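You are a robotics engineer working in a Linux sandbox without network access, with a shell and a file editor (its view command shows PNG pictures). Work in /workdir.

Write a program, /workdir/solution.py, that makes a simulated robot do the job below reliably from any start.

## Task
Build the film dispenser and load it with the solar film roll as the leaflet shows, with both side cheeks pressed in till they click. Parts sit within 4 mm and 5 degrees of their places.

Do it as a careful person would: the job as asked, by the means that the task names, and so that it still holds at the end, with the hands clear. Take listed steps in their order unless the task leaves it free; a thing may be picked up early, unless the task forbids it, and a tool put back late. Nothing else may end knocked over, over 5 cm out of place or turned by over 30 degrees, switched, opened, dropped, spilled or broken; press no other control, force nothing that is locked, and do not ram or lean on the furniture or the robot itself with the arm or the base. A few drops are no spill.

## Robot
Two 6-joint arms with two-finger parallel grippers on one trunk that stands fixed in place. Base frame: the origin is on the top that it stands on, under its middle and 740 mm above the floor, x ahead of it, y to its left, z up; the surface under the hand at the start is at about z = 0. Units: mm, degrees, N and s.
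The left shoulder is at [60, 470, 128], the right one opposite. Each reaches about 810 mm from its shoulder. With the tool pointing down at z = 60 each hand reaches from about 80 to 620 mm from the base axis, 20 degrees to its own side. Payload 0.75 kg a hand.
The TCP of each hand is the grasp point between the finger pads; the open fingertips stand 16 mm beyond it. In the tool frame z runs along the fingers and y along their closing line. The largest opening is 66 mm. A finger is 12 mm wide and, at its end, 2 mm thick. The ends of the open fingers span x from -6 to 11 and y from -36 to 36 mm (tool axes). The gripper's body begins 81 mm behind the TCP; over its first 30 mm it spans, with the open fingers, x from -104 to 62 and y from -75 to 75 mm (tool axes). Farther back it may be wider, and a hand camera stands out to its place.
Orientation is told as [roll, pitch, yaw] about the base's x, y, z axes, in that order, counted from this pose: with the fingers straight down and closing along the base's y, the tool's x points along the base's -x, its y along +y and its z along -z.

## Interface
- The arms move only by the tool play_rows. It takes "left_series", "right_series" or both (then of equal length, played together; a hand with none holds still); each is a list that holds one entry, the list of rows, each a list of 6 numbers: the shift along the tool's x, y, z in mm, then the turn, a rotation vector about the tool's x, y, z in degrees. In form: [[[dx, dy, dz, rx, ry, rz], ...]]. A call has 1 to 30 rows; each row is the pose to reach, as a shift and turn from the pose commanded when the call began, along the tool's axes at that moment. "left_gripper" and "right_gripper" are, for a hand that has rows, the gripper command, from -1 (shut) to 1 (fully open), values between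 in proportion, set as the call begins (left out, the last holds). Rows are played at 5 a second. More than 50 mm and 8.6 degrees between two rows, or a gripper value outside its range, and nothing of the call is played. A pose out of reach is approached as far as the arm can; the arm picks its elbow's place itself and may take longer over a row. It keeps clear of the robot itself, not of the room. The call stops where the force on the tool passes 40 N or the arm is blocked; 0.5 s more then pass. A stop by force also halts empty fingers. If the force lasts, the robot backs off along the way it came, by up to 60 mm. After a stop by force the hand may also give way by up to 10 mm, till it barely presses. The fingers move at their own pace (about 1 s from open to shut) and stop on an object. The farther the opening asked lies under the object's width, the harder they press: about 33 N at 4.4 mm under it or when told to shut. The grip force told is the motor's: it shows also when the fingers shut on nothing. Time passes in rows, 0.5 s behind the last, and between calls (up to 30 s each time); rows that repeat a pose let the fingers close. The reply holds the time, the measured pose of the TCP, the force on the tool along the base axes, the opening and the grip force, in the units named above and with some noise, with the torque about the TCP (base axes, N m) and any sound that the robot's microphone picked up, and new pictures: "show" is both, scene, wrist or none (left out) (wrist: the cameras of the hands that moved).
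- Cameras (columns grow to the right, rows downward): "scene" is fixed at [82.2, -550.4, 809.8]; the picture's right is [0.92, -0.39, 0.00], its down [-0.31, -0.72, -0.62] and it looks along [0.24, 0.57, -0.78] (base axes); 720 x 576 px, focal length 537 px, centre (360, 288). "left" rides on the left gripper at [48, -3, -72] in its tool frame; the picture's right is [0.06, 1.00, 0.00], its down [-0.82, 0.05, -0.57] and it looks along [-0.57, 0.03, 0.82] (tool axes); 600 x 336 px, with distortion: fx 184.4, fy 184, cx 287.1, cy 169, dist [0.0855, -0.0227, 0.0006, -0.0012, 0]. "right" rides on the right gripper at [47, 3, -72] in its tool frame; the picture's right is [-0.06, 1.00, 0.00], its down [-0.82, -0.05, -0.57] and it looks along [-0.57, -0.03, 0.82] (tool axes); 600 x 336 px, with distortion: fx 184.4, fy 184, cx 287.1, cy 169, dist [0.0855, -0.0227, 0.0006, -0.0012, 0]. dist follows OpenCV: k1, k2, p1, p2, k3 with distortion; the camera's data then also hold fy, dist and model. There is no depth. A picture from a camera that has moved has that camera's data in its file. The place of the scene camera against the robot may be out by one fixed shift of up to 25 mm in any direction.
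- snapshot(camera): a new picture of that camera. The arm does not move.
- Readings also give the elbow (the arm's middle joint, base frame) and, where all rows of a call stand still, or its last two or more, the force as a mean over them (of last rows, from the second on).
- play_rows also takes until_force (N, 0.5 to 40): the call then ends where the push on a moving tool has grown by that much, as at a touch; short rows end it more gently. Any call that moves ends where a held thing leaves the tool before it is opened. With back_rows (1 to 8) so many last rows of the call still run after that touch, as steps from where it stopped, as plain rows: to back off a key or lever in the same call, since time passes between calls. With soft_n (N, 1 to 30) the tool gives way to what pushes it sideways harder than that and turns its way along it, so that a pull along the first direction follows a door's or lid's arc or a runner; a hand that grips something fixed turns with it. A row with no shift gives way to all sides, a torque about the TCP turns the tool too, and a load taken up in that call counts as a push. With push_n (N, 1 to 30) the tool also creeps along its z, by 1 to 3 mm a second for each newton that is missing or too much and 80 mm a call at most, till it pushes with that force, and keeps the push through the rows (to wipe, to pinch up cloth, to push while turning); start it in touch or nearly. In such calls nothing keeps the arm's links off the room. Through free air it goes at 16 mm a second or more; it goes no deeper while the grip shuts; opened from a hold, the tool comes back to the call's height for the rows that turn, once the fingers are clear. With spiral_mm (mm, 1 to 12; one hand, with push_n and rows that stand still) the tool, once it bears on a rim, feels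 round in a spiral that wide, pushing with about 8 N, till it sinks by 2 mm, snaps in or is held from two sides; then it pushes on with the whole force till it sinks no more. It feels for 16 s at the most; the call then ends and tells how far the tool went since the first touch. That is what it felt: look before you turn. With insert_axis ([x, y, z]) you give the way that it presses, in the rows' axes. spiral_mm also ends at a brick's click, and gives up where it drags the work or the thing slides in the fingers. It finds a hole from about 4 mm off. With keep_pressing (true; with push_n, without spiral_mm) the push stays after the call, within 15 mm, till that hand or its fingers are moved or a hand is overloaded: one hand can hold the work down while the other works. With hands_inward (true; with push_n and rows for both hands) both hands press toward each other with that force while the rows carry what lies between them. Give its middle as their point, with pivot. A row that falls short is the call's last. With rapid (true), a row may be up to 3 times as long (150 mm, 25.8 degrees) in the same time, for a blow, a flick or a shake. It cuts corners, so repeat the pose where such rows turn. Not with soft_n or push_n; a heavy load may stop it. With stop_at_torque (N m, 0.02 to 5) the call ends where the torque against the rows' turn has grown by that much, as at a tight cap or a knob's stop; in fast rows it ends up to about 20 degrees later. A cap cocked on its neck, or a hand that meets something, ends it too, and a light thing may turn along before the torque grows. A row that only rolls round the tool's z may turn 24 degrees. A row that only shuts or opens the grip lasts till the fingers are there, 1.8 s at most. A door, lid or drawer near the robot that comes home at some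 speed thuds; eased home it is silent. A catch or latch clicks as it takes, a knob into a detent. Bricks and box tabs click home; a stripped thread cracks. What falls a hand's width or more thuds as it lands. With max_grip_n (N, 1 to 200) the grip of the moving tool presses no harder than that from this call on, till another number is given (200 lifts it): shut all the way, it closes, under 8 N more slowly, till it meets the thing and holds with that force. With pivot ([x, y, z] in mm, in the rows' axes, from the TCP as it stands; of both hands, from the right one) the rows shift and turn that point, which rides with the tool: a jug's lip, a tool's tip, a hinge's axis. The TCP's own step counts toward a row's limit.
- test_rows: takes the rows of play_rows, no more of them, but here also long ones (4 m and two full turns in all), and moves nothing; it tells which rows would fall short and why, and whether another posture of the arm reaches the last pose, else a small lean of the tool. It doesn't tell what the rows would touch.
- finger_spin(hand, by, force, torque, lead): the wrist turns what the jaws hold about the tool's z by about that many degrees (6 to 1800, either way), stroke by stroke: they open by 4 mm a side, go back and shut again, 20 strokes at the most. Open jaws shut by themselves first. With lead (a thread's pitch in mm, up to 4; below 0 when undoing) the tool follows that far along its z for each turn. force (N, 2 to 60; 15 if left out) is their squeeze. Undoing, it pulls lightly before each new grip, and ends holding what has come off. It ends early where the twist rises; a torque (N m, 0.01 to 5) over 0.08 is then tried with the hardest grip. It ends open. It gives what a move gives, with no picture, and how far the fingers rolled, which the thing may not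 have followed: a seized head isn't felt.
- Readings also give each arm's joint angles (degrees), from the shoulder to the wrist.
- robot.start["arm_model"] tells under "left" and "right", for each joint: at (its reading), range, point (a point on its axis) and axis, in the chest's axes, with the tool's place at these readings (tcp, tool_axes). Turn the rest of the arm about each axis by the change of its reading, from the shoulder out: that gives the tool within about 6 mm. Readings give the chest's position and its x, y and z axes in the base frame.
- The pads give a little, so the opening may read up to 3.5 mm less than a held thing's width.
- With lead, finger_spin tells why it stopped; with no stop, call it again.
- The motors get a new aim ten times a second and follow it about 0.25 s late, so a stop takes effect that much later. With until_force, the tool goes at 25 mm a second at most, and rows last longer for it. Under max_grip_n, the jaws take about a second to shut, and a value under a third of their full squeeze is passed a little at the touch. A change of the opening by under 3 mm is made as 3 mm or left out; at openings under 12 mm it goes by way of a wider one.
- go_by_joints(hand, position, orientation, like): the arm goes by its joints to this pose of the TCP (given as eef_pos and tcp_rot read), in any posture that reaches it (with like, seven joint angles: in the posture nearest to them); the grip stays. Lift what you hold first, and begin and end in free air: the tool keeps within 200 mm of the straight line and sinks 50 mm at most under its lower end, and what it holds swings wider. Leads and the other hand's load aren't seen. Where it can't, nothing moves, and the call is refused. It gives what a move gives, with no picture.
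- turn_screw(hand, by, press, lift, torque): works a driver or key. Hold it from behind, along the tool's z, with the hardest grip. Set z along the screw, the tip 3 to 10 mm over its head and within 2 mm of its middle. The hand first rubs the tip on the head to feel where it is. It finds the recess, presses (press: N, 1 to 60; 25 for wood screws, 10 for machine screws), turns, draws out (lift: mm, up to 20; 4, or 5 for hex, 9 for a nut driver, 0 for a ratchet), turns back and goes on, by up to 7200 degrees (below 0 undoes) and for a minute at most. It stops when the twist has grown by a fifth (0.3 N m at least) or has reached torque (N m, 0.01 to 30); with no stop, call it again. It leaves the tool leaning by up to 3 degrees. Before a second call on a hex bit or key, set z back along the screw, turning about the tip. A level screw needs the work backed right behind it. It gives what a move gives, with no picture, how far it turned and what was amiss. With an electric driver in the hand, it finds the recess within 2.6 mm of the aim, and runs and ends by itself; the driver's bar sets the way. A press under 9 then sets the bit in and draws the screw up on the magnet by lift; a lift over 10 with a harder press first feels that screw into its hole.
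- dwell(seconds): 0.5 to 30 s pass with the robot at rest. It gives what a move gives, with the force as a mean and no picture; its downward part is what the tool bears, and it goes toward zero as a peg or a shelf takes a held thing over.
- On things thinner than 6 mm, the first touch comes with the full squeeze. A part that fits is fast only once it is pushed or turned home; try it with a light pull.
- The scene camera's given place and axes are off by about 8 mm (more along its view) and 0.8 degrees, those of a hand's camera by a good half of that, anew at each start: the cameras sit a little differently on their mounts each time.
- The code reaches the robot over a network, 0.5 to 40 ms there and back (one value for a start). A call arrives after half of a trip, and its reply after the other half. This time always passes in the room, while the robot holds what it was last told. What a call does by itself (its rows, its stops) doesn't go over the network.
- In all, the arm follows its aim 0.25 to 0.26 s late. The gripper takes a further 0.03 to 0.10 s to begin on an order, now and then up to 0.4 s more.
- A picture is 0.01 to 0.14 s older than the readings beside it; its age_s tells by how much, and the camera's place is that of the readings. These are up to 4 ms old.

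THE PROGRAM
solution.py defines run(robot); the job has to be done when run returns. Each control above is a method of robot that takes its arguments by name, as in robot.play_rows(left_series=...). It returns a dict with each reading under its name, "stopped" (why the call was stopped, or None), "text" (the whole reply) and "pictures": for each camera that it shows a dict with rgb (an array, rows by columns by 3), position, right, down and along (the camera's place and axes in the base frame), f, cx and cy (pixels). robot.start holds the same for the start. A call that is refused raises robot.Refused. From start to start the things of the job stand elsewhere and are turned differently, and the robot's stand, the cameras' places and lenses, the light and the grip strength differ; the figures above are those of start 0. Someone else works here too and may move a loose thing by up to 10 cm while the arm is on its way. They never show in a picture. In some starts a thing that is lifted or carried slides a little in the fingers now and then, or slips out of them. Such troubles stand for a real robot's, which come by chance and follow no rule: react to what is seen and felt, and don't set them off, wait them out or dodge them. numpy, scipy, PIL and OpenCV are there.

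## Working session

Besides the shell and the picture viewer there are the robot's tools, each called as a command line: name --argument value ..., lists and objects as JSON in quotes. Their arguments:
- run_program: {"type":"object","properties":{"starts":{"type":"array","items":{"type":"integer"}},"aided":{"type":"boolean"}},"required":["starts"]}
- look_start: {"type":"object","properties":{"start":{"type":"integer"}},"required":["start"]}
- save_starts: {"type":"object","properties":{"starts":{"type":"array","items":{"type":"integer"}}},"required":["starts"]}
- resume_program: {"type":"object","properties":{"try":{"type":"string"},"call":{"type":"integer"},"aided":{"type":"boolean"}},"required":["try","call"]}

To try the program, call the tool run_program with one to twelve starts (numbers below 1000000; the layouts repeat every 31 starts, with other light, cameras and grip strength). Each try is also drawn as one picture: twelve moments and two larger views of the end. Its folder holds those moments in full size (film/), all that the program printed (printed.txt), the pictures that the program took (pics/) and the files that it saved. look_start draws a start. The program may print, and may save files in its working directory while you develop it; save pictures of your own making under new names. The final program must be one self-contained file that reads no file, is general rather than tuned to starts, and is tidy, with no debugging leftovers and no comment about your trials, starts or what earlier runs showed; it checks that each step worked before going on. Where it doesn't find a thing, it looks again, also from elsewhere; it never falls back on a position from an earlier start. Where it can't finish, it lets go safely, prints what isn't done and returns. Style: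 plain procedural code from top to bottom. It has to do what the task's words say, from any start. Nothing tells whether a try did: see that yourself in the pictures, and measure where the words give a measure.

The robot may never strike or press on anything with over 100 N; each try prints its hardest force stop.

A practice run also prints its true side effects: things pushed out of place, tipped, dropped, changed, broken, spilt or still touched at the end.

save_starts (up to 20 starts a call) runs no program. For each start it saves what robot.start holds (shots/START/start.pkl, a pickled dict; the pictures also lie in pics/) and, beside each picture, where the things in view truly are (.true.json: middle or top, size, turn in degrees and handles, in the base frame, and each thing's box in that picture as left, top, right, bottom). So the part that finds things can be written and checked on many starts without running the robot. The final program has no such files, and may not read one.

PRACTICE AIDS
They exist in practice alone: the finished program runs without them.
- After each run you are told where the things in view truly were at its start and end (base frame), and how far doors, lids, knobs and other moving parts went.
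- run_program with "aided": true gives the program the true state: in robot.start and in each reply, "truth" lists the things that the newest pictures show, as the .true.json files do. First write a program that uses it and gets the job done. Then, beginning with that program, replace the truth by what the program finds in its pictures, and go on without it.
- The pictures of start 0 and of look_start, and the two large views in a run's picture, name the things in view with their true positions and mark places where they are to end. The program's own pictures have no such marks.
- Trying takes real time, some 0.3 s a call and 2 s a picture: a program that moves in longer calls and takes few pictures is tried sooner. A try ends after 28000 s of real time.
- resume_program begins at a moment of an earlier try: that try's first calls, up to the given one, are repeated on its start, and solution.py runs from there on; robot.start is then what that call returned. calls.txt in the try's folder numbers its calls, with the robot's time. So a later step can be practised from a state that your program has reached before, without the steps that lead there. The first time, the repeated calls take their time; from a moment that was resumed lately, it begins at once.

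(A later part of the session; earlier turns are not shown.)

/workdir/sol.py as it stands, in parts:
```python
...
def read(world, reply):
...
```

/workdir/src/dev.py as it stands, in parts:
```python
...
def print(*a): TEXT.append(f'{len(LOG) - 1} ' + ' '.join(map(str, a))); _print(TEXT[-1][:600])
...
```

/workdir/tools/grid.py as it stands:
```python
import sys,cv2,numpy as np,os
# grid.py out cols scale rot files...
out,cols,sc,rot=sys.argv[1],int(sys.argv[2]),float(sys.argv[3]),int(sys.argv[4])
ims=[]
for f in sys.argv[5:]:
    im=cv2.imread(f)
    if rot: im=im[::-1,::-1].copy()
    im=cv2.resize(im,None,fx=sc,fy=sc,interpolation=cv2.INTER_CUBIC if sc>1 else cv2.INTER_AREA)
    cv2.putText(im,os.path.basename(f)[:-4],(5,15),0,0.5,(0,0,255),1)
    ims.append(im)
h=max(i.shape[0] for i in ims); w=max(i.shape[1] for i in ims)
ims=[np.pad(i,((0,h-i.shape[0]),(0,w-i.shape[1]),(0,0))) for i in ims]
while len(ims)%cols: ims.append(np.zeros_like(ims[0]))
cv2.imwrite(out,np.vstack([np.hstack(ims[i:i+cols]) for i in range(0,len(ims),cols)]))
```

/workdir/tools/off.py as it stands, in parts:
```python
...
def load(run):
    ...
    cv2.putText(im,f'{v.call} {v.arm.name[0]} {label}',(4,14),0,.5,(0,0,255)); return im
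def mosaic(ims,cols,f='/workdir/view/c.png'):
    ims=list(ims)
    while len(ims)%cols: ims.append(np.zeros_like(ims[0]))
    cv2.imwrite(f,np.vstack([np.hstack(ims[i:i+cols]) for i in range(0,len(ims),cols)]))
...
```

run_program --starts '[262,263,264,265,266,267,268,269,270,271]'

```text
start 262: the program ran to its end; ended at 1130 s after 442 calls; force stops 0; side effects: none; picture: runs/049_start262/film.png
truly, at the start (base frame, mm): dispenser base middle [241.0, -30.0, 12.0], turned 87.0 degrees; carrying roller middle [258.0, 300.0, 20.0], turned -90.0 degrees; guide roller middle [314.0, 398.0, 20.0], turned -93.0 degrees; brake roller middle [368.0, 300.0, 20.0], turned -90.0 degrees; carrying roller middle [523.0, 336.0, 16.0], turned -134.0 degrees; solar film roll middle [172.0, -314.0, 34.0], turned -24.0 degrees; side cheek middle [405.0, -275.0, 69.0], turned -90.0 degrees; side cheek middle [405.0, -345.0, 69.0], turned -90.0 degrees; dispenser leaflet middle [589.0, -16.0, 133.0], turned -84.0 degrees
truly, at the end (base frame, mm): dispenser base middle [241.0, -30.0, 12.0], turned 87.0 degrees; carrying roller middle [261.0, -30.0, 43.0], turned 87.0 degrees; guide roller middle [298.0, -32.0, 43.0], turned 87.0 degrees; brake roller middle [238.0, -31.0, 111.0], turned 87.0 degrees; carrying roller middle [217.0, -31.0, 43.0], turned 87.0 degrees; solar film roll middle [239.0, -27.0, 74.0], turned -93.0 degrees; side cheek middle [244.0, 98.0, 69.0], turned -93.0 degrees; side cheek middle [233.0, -158.0, 69.0], turned -93.0 degrees; roller wax tub middle [650.0, 530.0, 45.0], turned -72.0 degrees; core plug box middle [660.0, -540.0, 26.0], turned -99.0 degrees
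While fitting the carrying roller: the left hand was stopped: stopped in row 7 (left hand): the held thing left the tool; the commanded pose is now the measured one.
The dispenser is built and loaded.

start 263: the program ran to its end; ended at 941 s after 397 calls; force stops 0; side effects: none; picture: runs/049_start263/film.png
truly, at the start (base frame, mm): dispenser base middle [298.0, -184.0, 12.0], turned -7.0 degrees; carrying roller middle [172.0, 144.0, 11.0], turned -78.0 degrees; guide roller middle [313.0, 200.0, 20.0], turned -90.0 degrees; brake roller middle [368.0, 200.0, 20.0], turned -90.0 degrees; carrying roller middle [491.0, 260.0, 11.0], turned -86.0 degrees; solar film roll middle [245.0, -430.0, 36.0], turned -90.0 degrees; side cheek middle [405.0, -375.0, 69.0], turned -90.0 degrees; side cheek middle [405.0, -445.0, 69.0], turned -90.0 degrees; dispenser leaflet middle [612.0, -121.0, 133.0], turned -90.0 degrees
truly, at the end (base frame, mm): dispenser base middle [298.0, -184.0, 12.0], turned -7.0 degrees; carrying roller middle [296.0, -204.0, 43.0], turned 173.0 degrees; guide roller middle [292.0, -242.0, 43.0], turned 173.0 degrees; brake roller middle [298.0, -181.0, 112.0], turned 173.0 degrees; carrying roller middle [299.0, -160.0, 43.0], turned 173.0 degrees; solar film roll middle [301.0, -182.0, 74.0], turned 173.0 degrees; side cheek middle [171.0, -166.0, 69.0], turned 173.0 degrees; side cheek middle [425.0, -197.0, 69.0], turned 173.0 degrees; roller wax tub middle [650.0, 430.0, 45.0], turned -72.0 degrees; core plug box middle [660.0, -640.0, 26.0], turned -99.0 degrees
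The dispenser is built and loaded.

start 264: the program ran to its end; ended at 990 s after 392 calls; force stops 0; side effects: none; picture: runs/049_start264/film.png
truly, at the start (base frame, mm): dispenser base middle [321.0, -77.0, 12.0], turned -76.0 degrees; carrying roller middle [54.0, 219.0, 11.0], turned 78.0 degrees; guide roller middle [313.0, 250.0, 20.0], turned -90.0 degrees; brake roller middle [368.0, 250.0, 20.0], turned -90.0 degrees; carrying roller middle [423.0, 250.0, 20.0], turned -90.0 degrees; solar film roll middle [163.0, -346.0, 33.0], turned -7.0 degrees; side cheek middle [405.0, -325.0, 69.0], turned -90.0 degrees; side cheek middle [405.0, -395.0, 69.0], turned -90.0 degrees; core plug box middle [660.0, -590.0, 26.0], turned -99.0 degrees; dispenser leaflet middle [593.0, -87.0, 133.0], turned -88.0 degrees
truly, at the end (base frame, mm): dispenser base middle [321.0, -77.0, 12.0], turned -76.0 degrees; carrying roller middle [302.0, -83.0, 43.0], turned 104.0 degrees; guide roller middle [266.0, -90.0, 43.0], turned 104.0 degrees; brake roller middle [324.0, -77.0, 111.0], turned 104.0 degrees; carrying roller middle [345.0, -70.0, 43.0], turned 104.0 degrees; solar film roll middle [324.0, -79.0, 73.0], turned -76.0 degrees; side cheek middle [292.0, 48.0, 69.0], turned -76.0 degrees; side cheek middle [355.0, -200.0, 69.0], turned -76.0 degrees; roller wax tub middle [650.0, 480.0, 45.0], turned -72.0 degrees; core plug box middle [660.0, -590.0, 26.0], turned -99.0 degrees
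The dispenser is built and loaded.

start 265: the program ran to its end; ended at 1010 s after 414 calls; force stops 0; side effects: none; picture: runs/049_start265/film.png
truly, at the start (base frame, mm): dispenser base middle [269.0, -50.0, 12.0], turned -170.0 degrees; carrying roller middle [308.0, 250.0, 20.0], turned -90.0 degrees; guide roller middle [103.0, 200.0, 11.0], turned 127.0 degrees; brake roller middle [418.0, 250.0, 20.0], turned -90.0 degrees; carrying roller middle [473.0, 250.0, 20.0], turned -90.0 degrees; solar film roll middle [266.0, -350.0, 36.0], turned -5.0 degrees; side cheek middle [455.0, -325.0, 69.0], turned -90.0 degrees; side cheek middle [456.0, -395.0, 69.0], turned -90.0 degrees; dispenser leaflet middle [638.0, -25.0, 133.0], turned -80.0 degrees
truly, at the end (base frame, mm): dispenser base middle [269.0, -50.0, 12.0], turned -170.0 degrees; carrying roller middle [275.0, -75.0, 43.0], turned 10.0 degrees; guide roller middle [261.0, 6.0, 43.0], turned -170.0 degrees; brake roller middle [271.0, -53.0, 111.0], turned 10.0 degrees; carrying roller middle [266.0, -30.0, 43.0], turned 10.0 degrees; solar film roll middle [269.0, -53.0, 73.0], turned 10.0 degrees; side cheek middle [143.0, -75.0, 69.0], turned 10.0 degrees; side cheek middle [396.0, -30.0, 69.0], turned 10.0 degrees; roller wax tub middle [700.0, 480.0, 45.0], turned -72.0 degrees
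The dispenser is built and loaded.

start 266: the program ran to its end; ended at 950 s after 391 calls; force stops 0; side effects: none; picture: runs/049_start266/film.png
truly, at the start (base frame, mm): dispenser base middle [309.0, -25.0, 12.0], turned -176.0 degrees; carrying roller middle [175.0, 219.0, 11.0], turned -118.0 degrees; guide roller middle [363.0, 250.0, 20.0], turned -90.0 degrees; brake roller middle [418.0, 250.0, 20.0], turned -90.0 degrees; carrying roller middle [473.0, 250.0, 20.0], turned -90.0 degrees; solar film roll middle [202.0, -346.0, 33.0], turned 172.0 degrees; side cheek middle [455.0, -325.0, 69.0], turned -90.0 degrees; side cheek middle [455.0, -395.0, 69.0], turned -90.0 degrees; dispenser leaflet middle [630.0, -67.0, 133.0], turned -93.0 degrees
truly, at the end (base frame, mm): dispenser base middle [309.0, -25.0, 12.0], turned -176.0 degrees; carrying roller middle [307.0, -5.0, 43.0], turned 4.0 degrees; guide roller middle [307.0, 32.0, 43.0], turned 4.0 degrees; brake roller middle [311.0, -26.0, 111.0], turned 4.0 degrees; carrying roller middle [310.0, -50.0, 43.0], turned -176.0 degrees; solar film roll middle [309.0, -27.0, 73.0], turned -176.0 degrees; side cheek middle [182.0, -37.0, 69.0], turned 5.0 degrees; side cheek middle [437.0, -17.0, 69.0], turned -176.0 degrees; roller wax tub middle [700.0, 480.0, 45.0], turned -72.0 degrees
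The dispenser is built and loaded.

start 267: the program ran to its end; ended at 1267 s after 515 calls; force stops 0; side effects: none; picture: runs/049_start267/film.png
truly, at the start (base frame, mm): dispenser base middle [250.0, -70.0, 12.0], turned 4.0 degrees; carrying roller middle [147.0, 229.0, 11.0], turned 110.0 degrees; guide roller middle [313.0, 250.0, 20.0], turned -90.0 degrees; brake roller middle [368.0, 250.0, 20.0], turned -90.0 degrees; carrying roller middle [474.0, 224.0, 11.0], turned 90.0 degrees; solar film roll middle [341.0, -531.0, 27.0], turned 4.0 degrees; side cheek middle [405.0, -325.0, 69.0], turned -90.0 degrees; side cheek middle [405.0, -395.0, 69.0], turned -90.0 degrees; dispenser leaflet middle [616.0, -36.0, 133.0], turned -92.0 degrees
truly, at the end (base frame, mm): dispenser base middle [250.0, -70.0, 12.0], turned 4.0 degrees; carrying roller middle [250.0, -90.0, 43.0], turned -176.0 degrees; guide roller middle [252.0, -128.0, 43.0], turned -176.0 degrees; brake roller middle [250.0, -68.0, 111.0], turned -176.0 degrees; carrying roller middle [248.0, -45.0, 43.0], turned 4.0 degrees; solar film roll middle [252.0, -67.0, 73.0], turned 4.0 degrees; side cheek middle [122.0, -77.0, 69.0], turned -176.0 degrees; side cheek middle [377.0, -58.0, 69.0], turned 4.0 degrees; roller wax tub middle [650.0, 480.0, 45.0], turned -72.0 degrees; core plug box middle [660.0, -590.0, 26.0], turned -99.0 degrees
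While fitting the carrying roller: the carrying roller is not where it was.
While fitting the guide roller: the left hand was stopped: stopped in row 5 (left hand): the held thing left the tool; the commanded pose is now the measured one.
While fitting the guide roller: the right hand has no clear way.
The dispenser is built and loaded.

start 268: the program ran to its end; ended at 987 s after 397 calls; force stops 0; side effects: none; picture: runs/049_start268/film.png
truly, at the start (base frame, mm): dispenser base middle [338.0, -128.0, 12.0], turned -86.0 degrees; carrying roller middle [71.0, 222.0, 11.0], turned 74.0 degrees; guide roller middle [174.0, -164.0, 11.0], turned 94.0 degrees; brake roller middle [368.0, 200.0, 20.0], turned -90.0 degrees; carrying roller middle [423.0, 200.0, 20.0], turned -90.0 degrees; solar film roll middle [245.0, -430.0, 36.0], turned -90.0 degrees; side cheek middle [405.0, -375.0, 69.0], turned -90.0 degrees; side cheek middle [405.0, -445.0, 69.0], turned -90.0 degrees; dispenser leaflet middle [595.0, -57.0, 133.0], turned -83.0 degrees
truly, at the end (base frame, mm): dispenser base middle [338.0, -128.0, 12.0], turned -86.0 degrees; carrying roller middle [318.0, -128.0, 43.0], turned 94.0 degrees; guide roller middle [281.0, -133.0, 43.0], turned -86.0 degrees; brake roller middle [341.0, -126.0, 111.0], turned -85.0 degrees; carrying roller middle [363.0, -128.0, 43.0], turned -86.0 degrees; solar film roll middle [340.0, -129.0, 74.0], turned 94.0 degrees; side cheek middle [331.0, 0.0, 69.0], turned -86.0 degrees; side cheek middle [350.0, -256.0, 69.0], turned 95.0 degrees; roller wax tub middle [650.0, 430.0, 45.0], turned -72.0 degrees; core plug box middle [660.0, -640.0, 26.0], turned -99.0 degrees
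The dispenser is built and loaded.

start 269: the program ran to its end; ended at 1085 s after 441 calls; force stops 0; side effects: none; picture: runs/049_start269/film.png
truly, at the start (base frame, mm): dispenser base middle [255.0, -68.0, 12.0], turned 11.0 degrees; carrying roller middle [120.0, 231.0, 11.0], turned -91.0 degrees; guide roller middle [487.0, 142.0, 11.0], turned -92.0 degrees; brake roller middle [368.0, 300.0, 20.0], turned -90.0 degrees; carrying roller middle [423.0, 300.0, 20.0], turned -90.0 degrees; solar film roll middle [151.0, -294.0, 33.0], turned -41.0 degrees; side cheek middle [405.0, -275.0, 69.0], turned -90.0 degrees; side cheek middle [405.0, -345.0, 69.0], turned -90.0 degrees; dispenser leaflet middle [614.0, -36.0, 133.0], turned -91.0 degrees
truly, at the end (base frame, mm): dispenser base middle [255.0, -68.0, 12.0], turned 11.0 degrees; carrying roller middle [249.0, -43.0, 43.0], turned 11.0 degrees; guide roller middle [263.0, -124.0, 43.0], turned -169.0 degrees; brake roller middle [255.0, -65.0, 111.0], turned -169.0 degrees; carrying roller middle [256.0, -88.0, 43.0], turned -169.0 degrees; solar film roll middle [254.0, -66.0, 74.0], turned -169.0 degrees; side cheek middle [128.0, -89.0, 69.0], turned -169.0 degrees; side cheek middle [380.0, -42.0, 69.0], turned -169.0 degrees; roller wax tub middle [650.0, 530.0, 45.0], turned -72.0 degrees; core plug box middle [660.0, -540.0, 26.0], turned -99.0 degrees
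While fitting the guide roller: the right hand has no clear way.
The dispenser is built and loaded.

start 270: the program ran to its end; ended at 989 s after 404 calls; force stops 0; side effects: none; picture: runs/049_start270/film.png
truly, at the start (base frame, mm): dispenser base middle [256.0, -196.0, 12.0], turned -174.0 degrees; carrying roller middle [129.0, 153.0, 11.0], turned 99.0 degrees; guide roller middle [313.0, 200.0, 20.0], turned -90.0 degrees; brake roller middle [368.0, 200.0, 20.0], turned -90.0 degrees; carrying roller middle [423.0, 200.0, 20.0], turned -90.0 degrees; solar film roll middle [292.0, -586.0, 27.0], turned 179.0 degrees; side cheek middle [405.0, -375.0, 69.0], turned -90.0 degrees; side cheek middle [405.0, -445.0, 69.0], turned -90.0 degrees; dispenser leaflet middle [606.0, -159.0, 133.0], turned -86.0 degrees
truly, at the end (base frame, mm): dispenser base middle [256.0, -196.0, 12.0], turned -174.0 degrees; carrying roller middle [258.0, -221.0, 43.0], turned 6.0 degrees; guide roller middle [250.0, -139.0, 43.0], turned 6.0 degrees; brake roller middle [255.0, -198.0, 111.0], turned -174.0 degrees; carrying roller middle [254.0, -176.0, 43.0], turned 6.0 degrees; solar film roll middle [257.0, -198.0, 73.0], turned 6.0 degrees; side cheek middle [129.0, -213.0, 69.0], turned 7.0 degrees; side cheek middle [383.0, -184.0, 69.0], turned 7.0 degrees; roller wax tub middle [650.0, 430.0, 45.0], turned -72.0 degrees; core plug box middle [660.0, -640.0, 26.0], turned -99.0 degrees; dispenser leaflet middle [606.0, -159.0, 133.0], turned -86.0 degrees
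The dispenser is built and loaded.

start 271: the program ran to its end; ended at 1709 s after 659 calls; force stops 0; side effects: none; picture: runs/049_start271/film.png
truly, at the start (base frame, mm): dispenser base middle [308.0, 116.0, 12.0], turned -85.0 degrees; carrying roller middle [12.0, 200.0, 11.0], turned -40.0 degrees; guide roller middle [263.0, 450.0, 20.0], turned -90.0 degrees; brake roller middle [318.0, 450.0, 20.0], turned -90.0 degrees; carrying roller middle [487.0, 508.0, 11.0], turned 95.0 degrees; solar film roll middle [195.0, -180.0, 36.0], turned -90.0 degrees; side cheek middle [355.0, -125.0, 69.0], turned -90.0 degrees; side cheek middle [355.0, -195.0, 69.0], turned -90.0 degrees; dispenser leaflet middle [557.0, 139.0, 133.0], turned -91.0 degrees
truly, at the end (base frame, mm): dispenser base middle [308.0, 116.0, 12.0], turned -85.0 degrees; carrying roller middle [332.0, 117.0, 43.0], turned 95.0 degrees; guide roller middle [251.0, 111.0, 43.0], turned 95.0 degrees; brake roller middle [311.0, 116.0, 111.0], turned 95.0 degrees; carrying roller middle [288.0, 114.0, 43.0], turned -85.0 degrees; solar film roll middle [310.0, 116.0, 74.0], turned -85.0 degrees; side cheek middle [298.0, 243.0, 69.0], turned -85.0 degrees; side cheek middle [322.0, -12.0, 69.0], turned 95.0 degrees; core plug box middle [610.0, -390.0, 26.0], turned -99.0 degrees; roller wax tub middle [619.0, 668.0, 45.0], turned -63.0 degrees; dispenser leaflet middle [557.0, 139.0, 133.0], turned -91.0 degrees
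While fitting the side cheek: the side cheek cannot be made out in the hand.
While fitting the side cheek: the right hand was stopped: stopped in row 6 (right hand): the held thing left the tool; the commanded pose is now the measured one.
While fitting the side cheek: the left hand was stopped: stopped in row 11 (left hand): the held thing left the tool; the commanded pose is now the measured one.
While fitting the side cheek: the right hand was stopped: stopped in row 5 (right hand): the held thing left the tool; the commanded pose is now the measured one.
While fitting the carrying roller: the carrying roller is not where it was.
While fitting the carrying roller: the left hand was stopped: stopped in row 6 (left hand): the held thing left the tool; the commanded pose is now the measured one.
While fitting the brake roller: the left hand was stopped: stopped in row 6 (left hand): the held thing left the tool; the commanded pose is now the measured one.
The dispenser is built and loaded.
```

```bash
cd /workdir && python3 - <<'E'
s=open('tools/meas.py').read()
i,j=s.index('D = {'),s.index('car=[')
D='''D = {
262:[(241,-30,12,87),(261,-30,43,87),(298,-32,43,87),(238,-31,111,87),(217,-31,43,87),(239,-27,74,-93),(244,98,69,-93),(233,-158,69,-93)],
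263:[(298,-184,12,-7),(296,-204,43,173),(292,-242,43,173),(298,-181,112,173),(299,-160,43,173),(301,-182,74,173),(171,-166,69,173),(425,-197,69,173)],
264:[(321,-77,12,-76),(302,-83,43,104),(266,-90,43,104),(324,-77,111,104),(345,-70,43,104),(324,-79,73,-76),(292,48,69,-76),(355,-200,69,-76)],
265:[(269,-50,12,-170),(275,-75,43,10),(261,6,43,-170),(271,-53,111,10),(266,-30,43,10),(269,-53,73,10),(143,-75,69,10),(396,-30,69,10)],
266:[(309,-25,12,-176),(307,-5,43,4),(307,32,43,4),(311,-26,111,4),(310,-50,43,-176),(309,-27,73,-176),(182,-37,69,5),(437,-17,69,-176)],
267:[(250,-70,12,4),(250,-90,43,-176),(252,-128,43,-176),(250,-68,111,-176),(248,-45,43,4),(252,-67,73,4),(122,-77,69,-176),(377,-58,69,4)],
268:[(338,-128,12,-86),(318,-128,43,94),(281,-133,43,-86),(341,-126,111,-85),(363,-128,43,-86),(340,-129,74,94),(331,0,69,-86),(350,-256,69,95)],
269:[(255,-68,12,11),(249,-43,43,11),(263,-124,43,-169),(255,-65,111,-169),(256,-88,43,-169),(254,-66,74,-169),(128,-89,69,-169),(380,-42,69,-169)],
270:[(256,-196,12,-174),(258,-221,43,6),(250,-139,43,6),(255,-198,111,-174),(254,-176,43,6),(257,-198,73,6),(129,-213,69,7),(383,-184,69,7)],
271:[(308,116,12,-85),(332,117,43,95),(251,111,43,95),(311,116,111,95),(288,114,43,-85),(310,116,74,-85),(298,243,69,-85),(322,-12,69,95)],
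}
'''
open('tools/meas.py','w').write(s[:i]+D+s[j:])
E
python3 tools/meas.py; grep -rl "wax" shots/23 runs/*start209 runs/*start240 runs/*start23 runs/049_start271 2>/dev/null | head; grep -rhoE '"[^"]*wax[^}]{0,200}' shots/23 2>/dev/null | head -3; ls runs/049_start271/film
```

```text
262 [1.2 1.1 1.3 2.4 2.9 1.1 1.3] deg 0
263 [0.9 1.4 0.7 2.1 2.8 0.2 0.7] deg 0
264 [1.3 1.1 1.  1.1 2.8 0.5 1. ] deg 0
265 [1.9 2.  1.7 1.  0.9 0.2 0.3] deg 0
266 [0.9 2.  2.5 0.9 0.9 0.9 1.7] deg 1
267 [1.5 2.1 0.9 0.6 2.3 0.7 0.9] deg 0
268 [1.5 1.  2.  1.8 1.4 0.7 0.5] deg 1
269 [1.6 3.  0.9 2.9 0.8 1.1 1.1] deg 0
270 [0.8 0.2 1.5 0.7 1.2 1.1 1.5] deg 1
271 [1.3 0.3 0.8 0.8 0.7 1.7 0.5] deg 0
shots/23/pics/000_scene.true.json
shots/23/pics/000_right.true.json
shots/23/pics/000_right.png
shots/23/pics/000_left.true.json
runs/032_start209/pics/227_left.png
runs/032_start209/pics/185_left.png
runs/038_start240/pics/184_left.png
runs/009_start23/film/09_131s.png
runs/009_start23/pics/000_right.png
runs/009_start23/log.pkl
"roller wax tub", "centre": [600.0, 680.0, 45.0], "size": [99.0, 99.0, 90.0], "yaw": -72.0, "tilt": 0, "foot_top_z": [0.0, 90.0], "box": [265, 70, 306, 129]
"roller wax tub", "centre": [600.0, 680.0, 45.0], "size": [99.0, 99.0, 90.0], "yaw": -72.0, "tilt": 0, "foot_top_z": [0.0, 90.0]
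"roller wax tub", "centre": [600.0, 680.0, 45.0], "size": [99.0, 99.0, 90.0], "yaw": -72.0, "tilt": 0, "foot_top_z": [0.0, 90.0]
00_0s.png
01_53s.png
02_115s.png
03_168s.png
04_264s.png
05_371s.png
06_595s.png
07_826s.png
08_1072s.png
09_1258s.png
10_1471s.png
11_1709s.png
```

View /workdir/runs/049_start271/film.png

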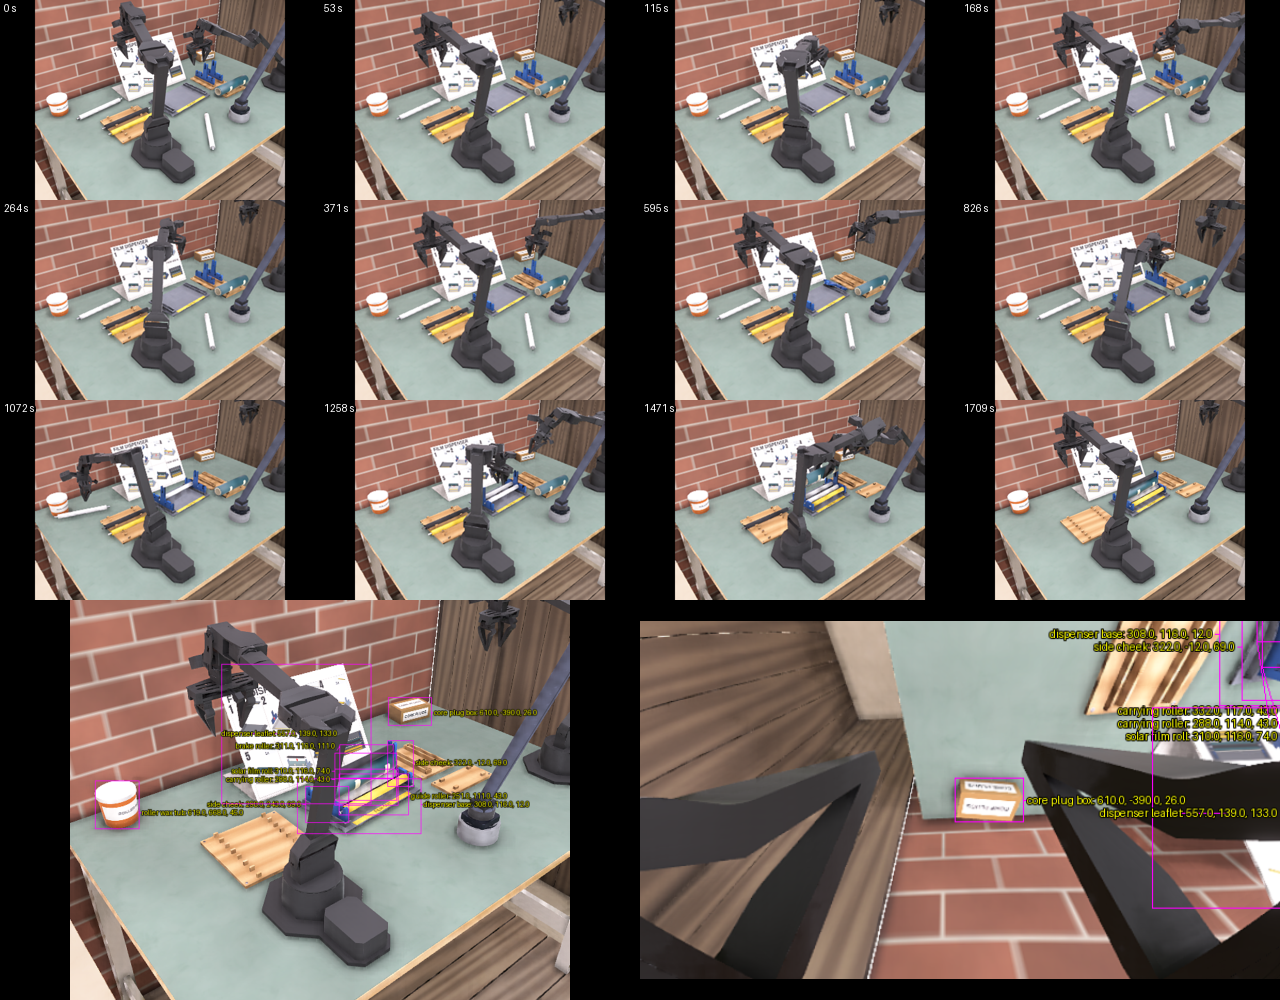

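```bash
cd /workdir && python3 - <<'E'
import cv2,numpy as np
ims=[]
for f in ['00_0s','07_826s','08_1072s','09_1258s']:
    im=cv2.imread(f'runs/049_start271/film/{f}.png'); h,w=im.shape[:2]
    c=im[int(h*.3):int(h*.7),0:int(w*.4)].copy(); c=cv2.resize(c,(380,304)); cv2.putText(c,f,(4,14),0,.5,(0,0,255)); ims.append(c)
cv2.imwrite('view/c.png',np.hstack(ims))
E
python3 - <<'E'
import json,glob,os
for f in sorted(glob.glob('/workdir/runs/049_start271/pics/*_left.json')):
    d=json.load(open(f)); p=d.get('position')
    if p and p[1]>480 and int(os.path.basename(f)[:3])>100: print(os.path.basename(f)[:3],[round(x) for x in p],end='; ')
E
```

```text
424 [533, 566, 260]; 427 [422, 504, 273]; 435 [492, 511, 156]; 441 [492, 510, 126]; 444 [491, 510, 84]; 662 [317, 501, 301]; 
```

View /workdir/view/c.png

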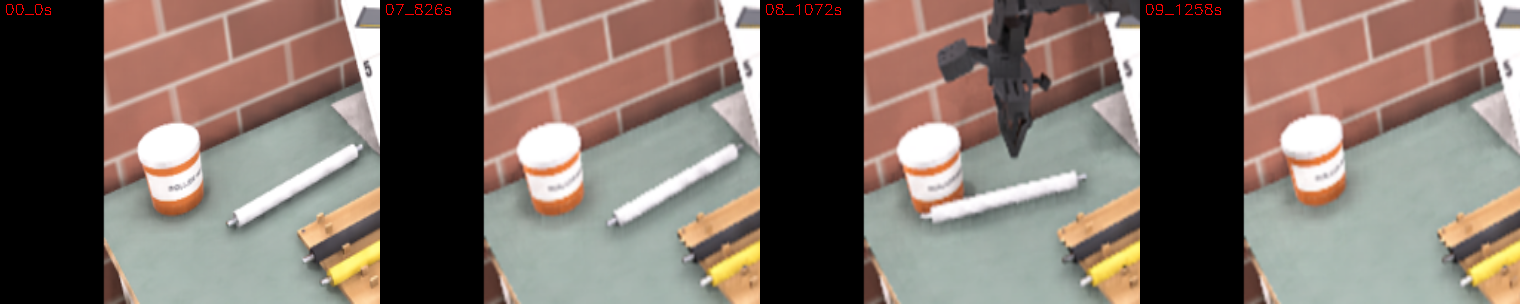

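```bash
cd /workdir/runs/049_start271/pics; python3 - <<'E'
import json,glob,os
for f in sorted(glob.glob('*_left.json')):
    d=json.load(open(f)); p=d.get('position')
    if p and 385<int(f[:3])<460: print(f[:3],[round(x) for x in p],end='; ')
E
python3 ../../../tools/grid.py ../../../view/c.png 3 0.6 0 $(ls *_left.png | awk -F_ '$1>=400 && $1<=444' | tail -9)
```

```text
388 [330, 162, 157]; 395 [330, 164, 156]; 405 [328, 163, 199]; 412 [493, 457, 161]; 416 [493, 457, 132]; 424 [533, 566, 260]; 427 [422, 504, 273]; 430 [474, 406, 279]; 435 [492, 511, 156]; 441 [492, 510, 126]; 444 [491, 510, 84]; 452 [290, 198, 223]; 458 [280, 210, 211]; 
```

View /workdir/view/c.png

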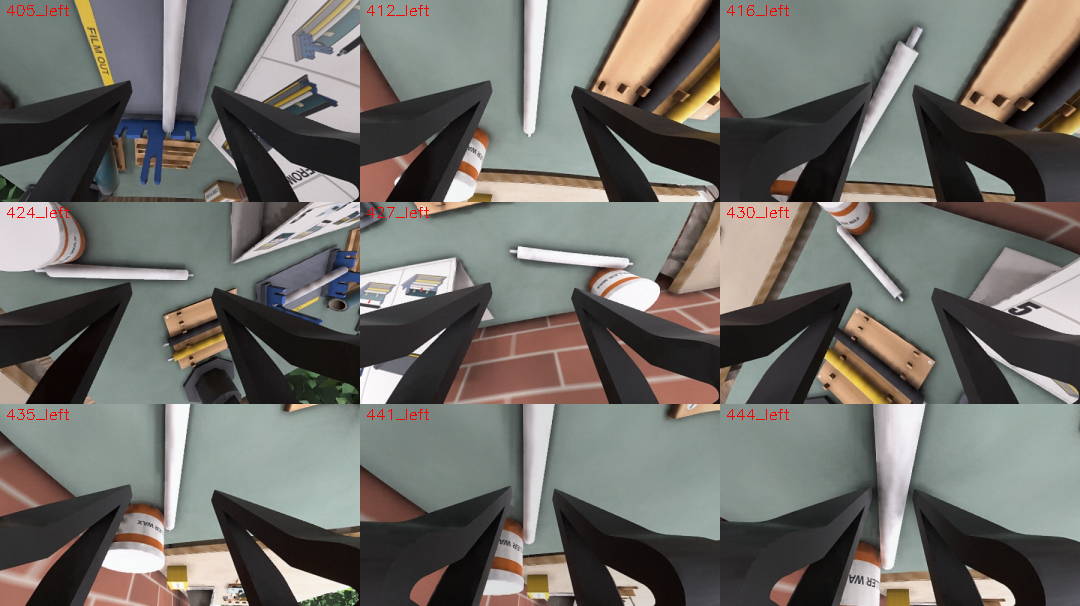

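```bash
cd /workdir && md5sum solution.py keep_047.py && python3 -c "import solution"
```

```text
5e5ec09e4e1db82433d7396479eb233c  solution.py
5e5ec09e4e1db82433d7396479eb233c  keep_047.py
```

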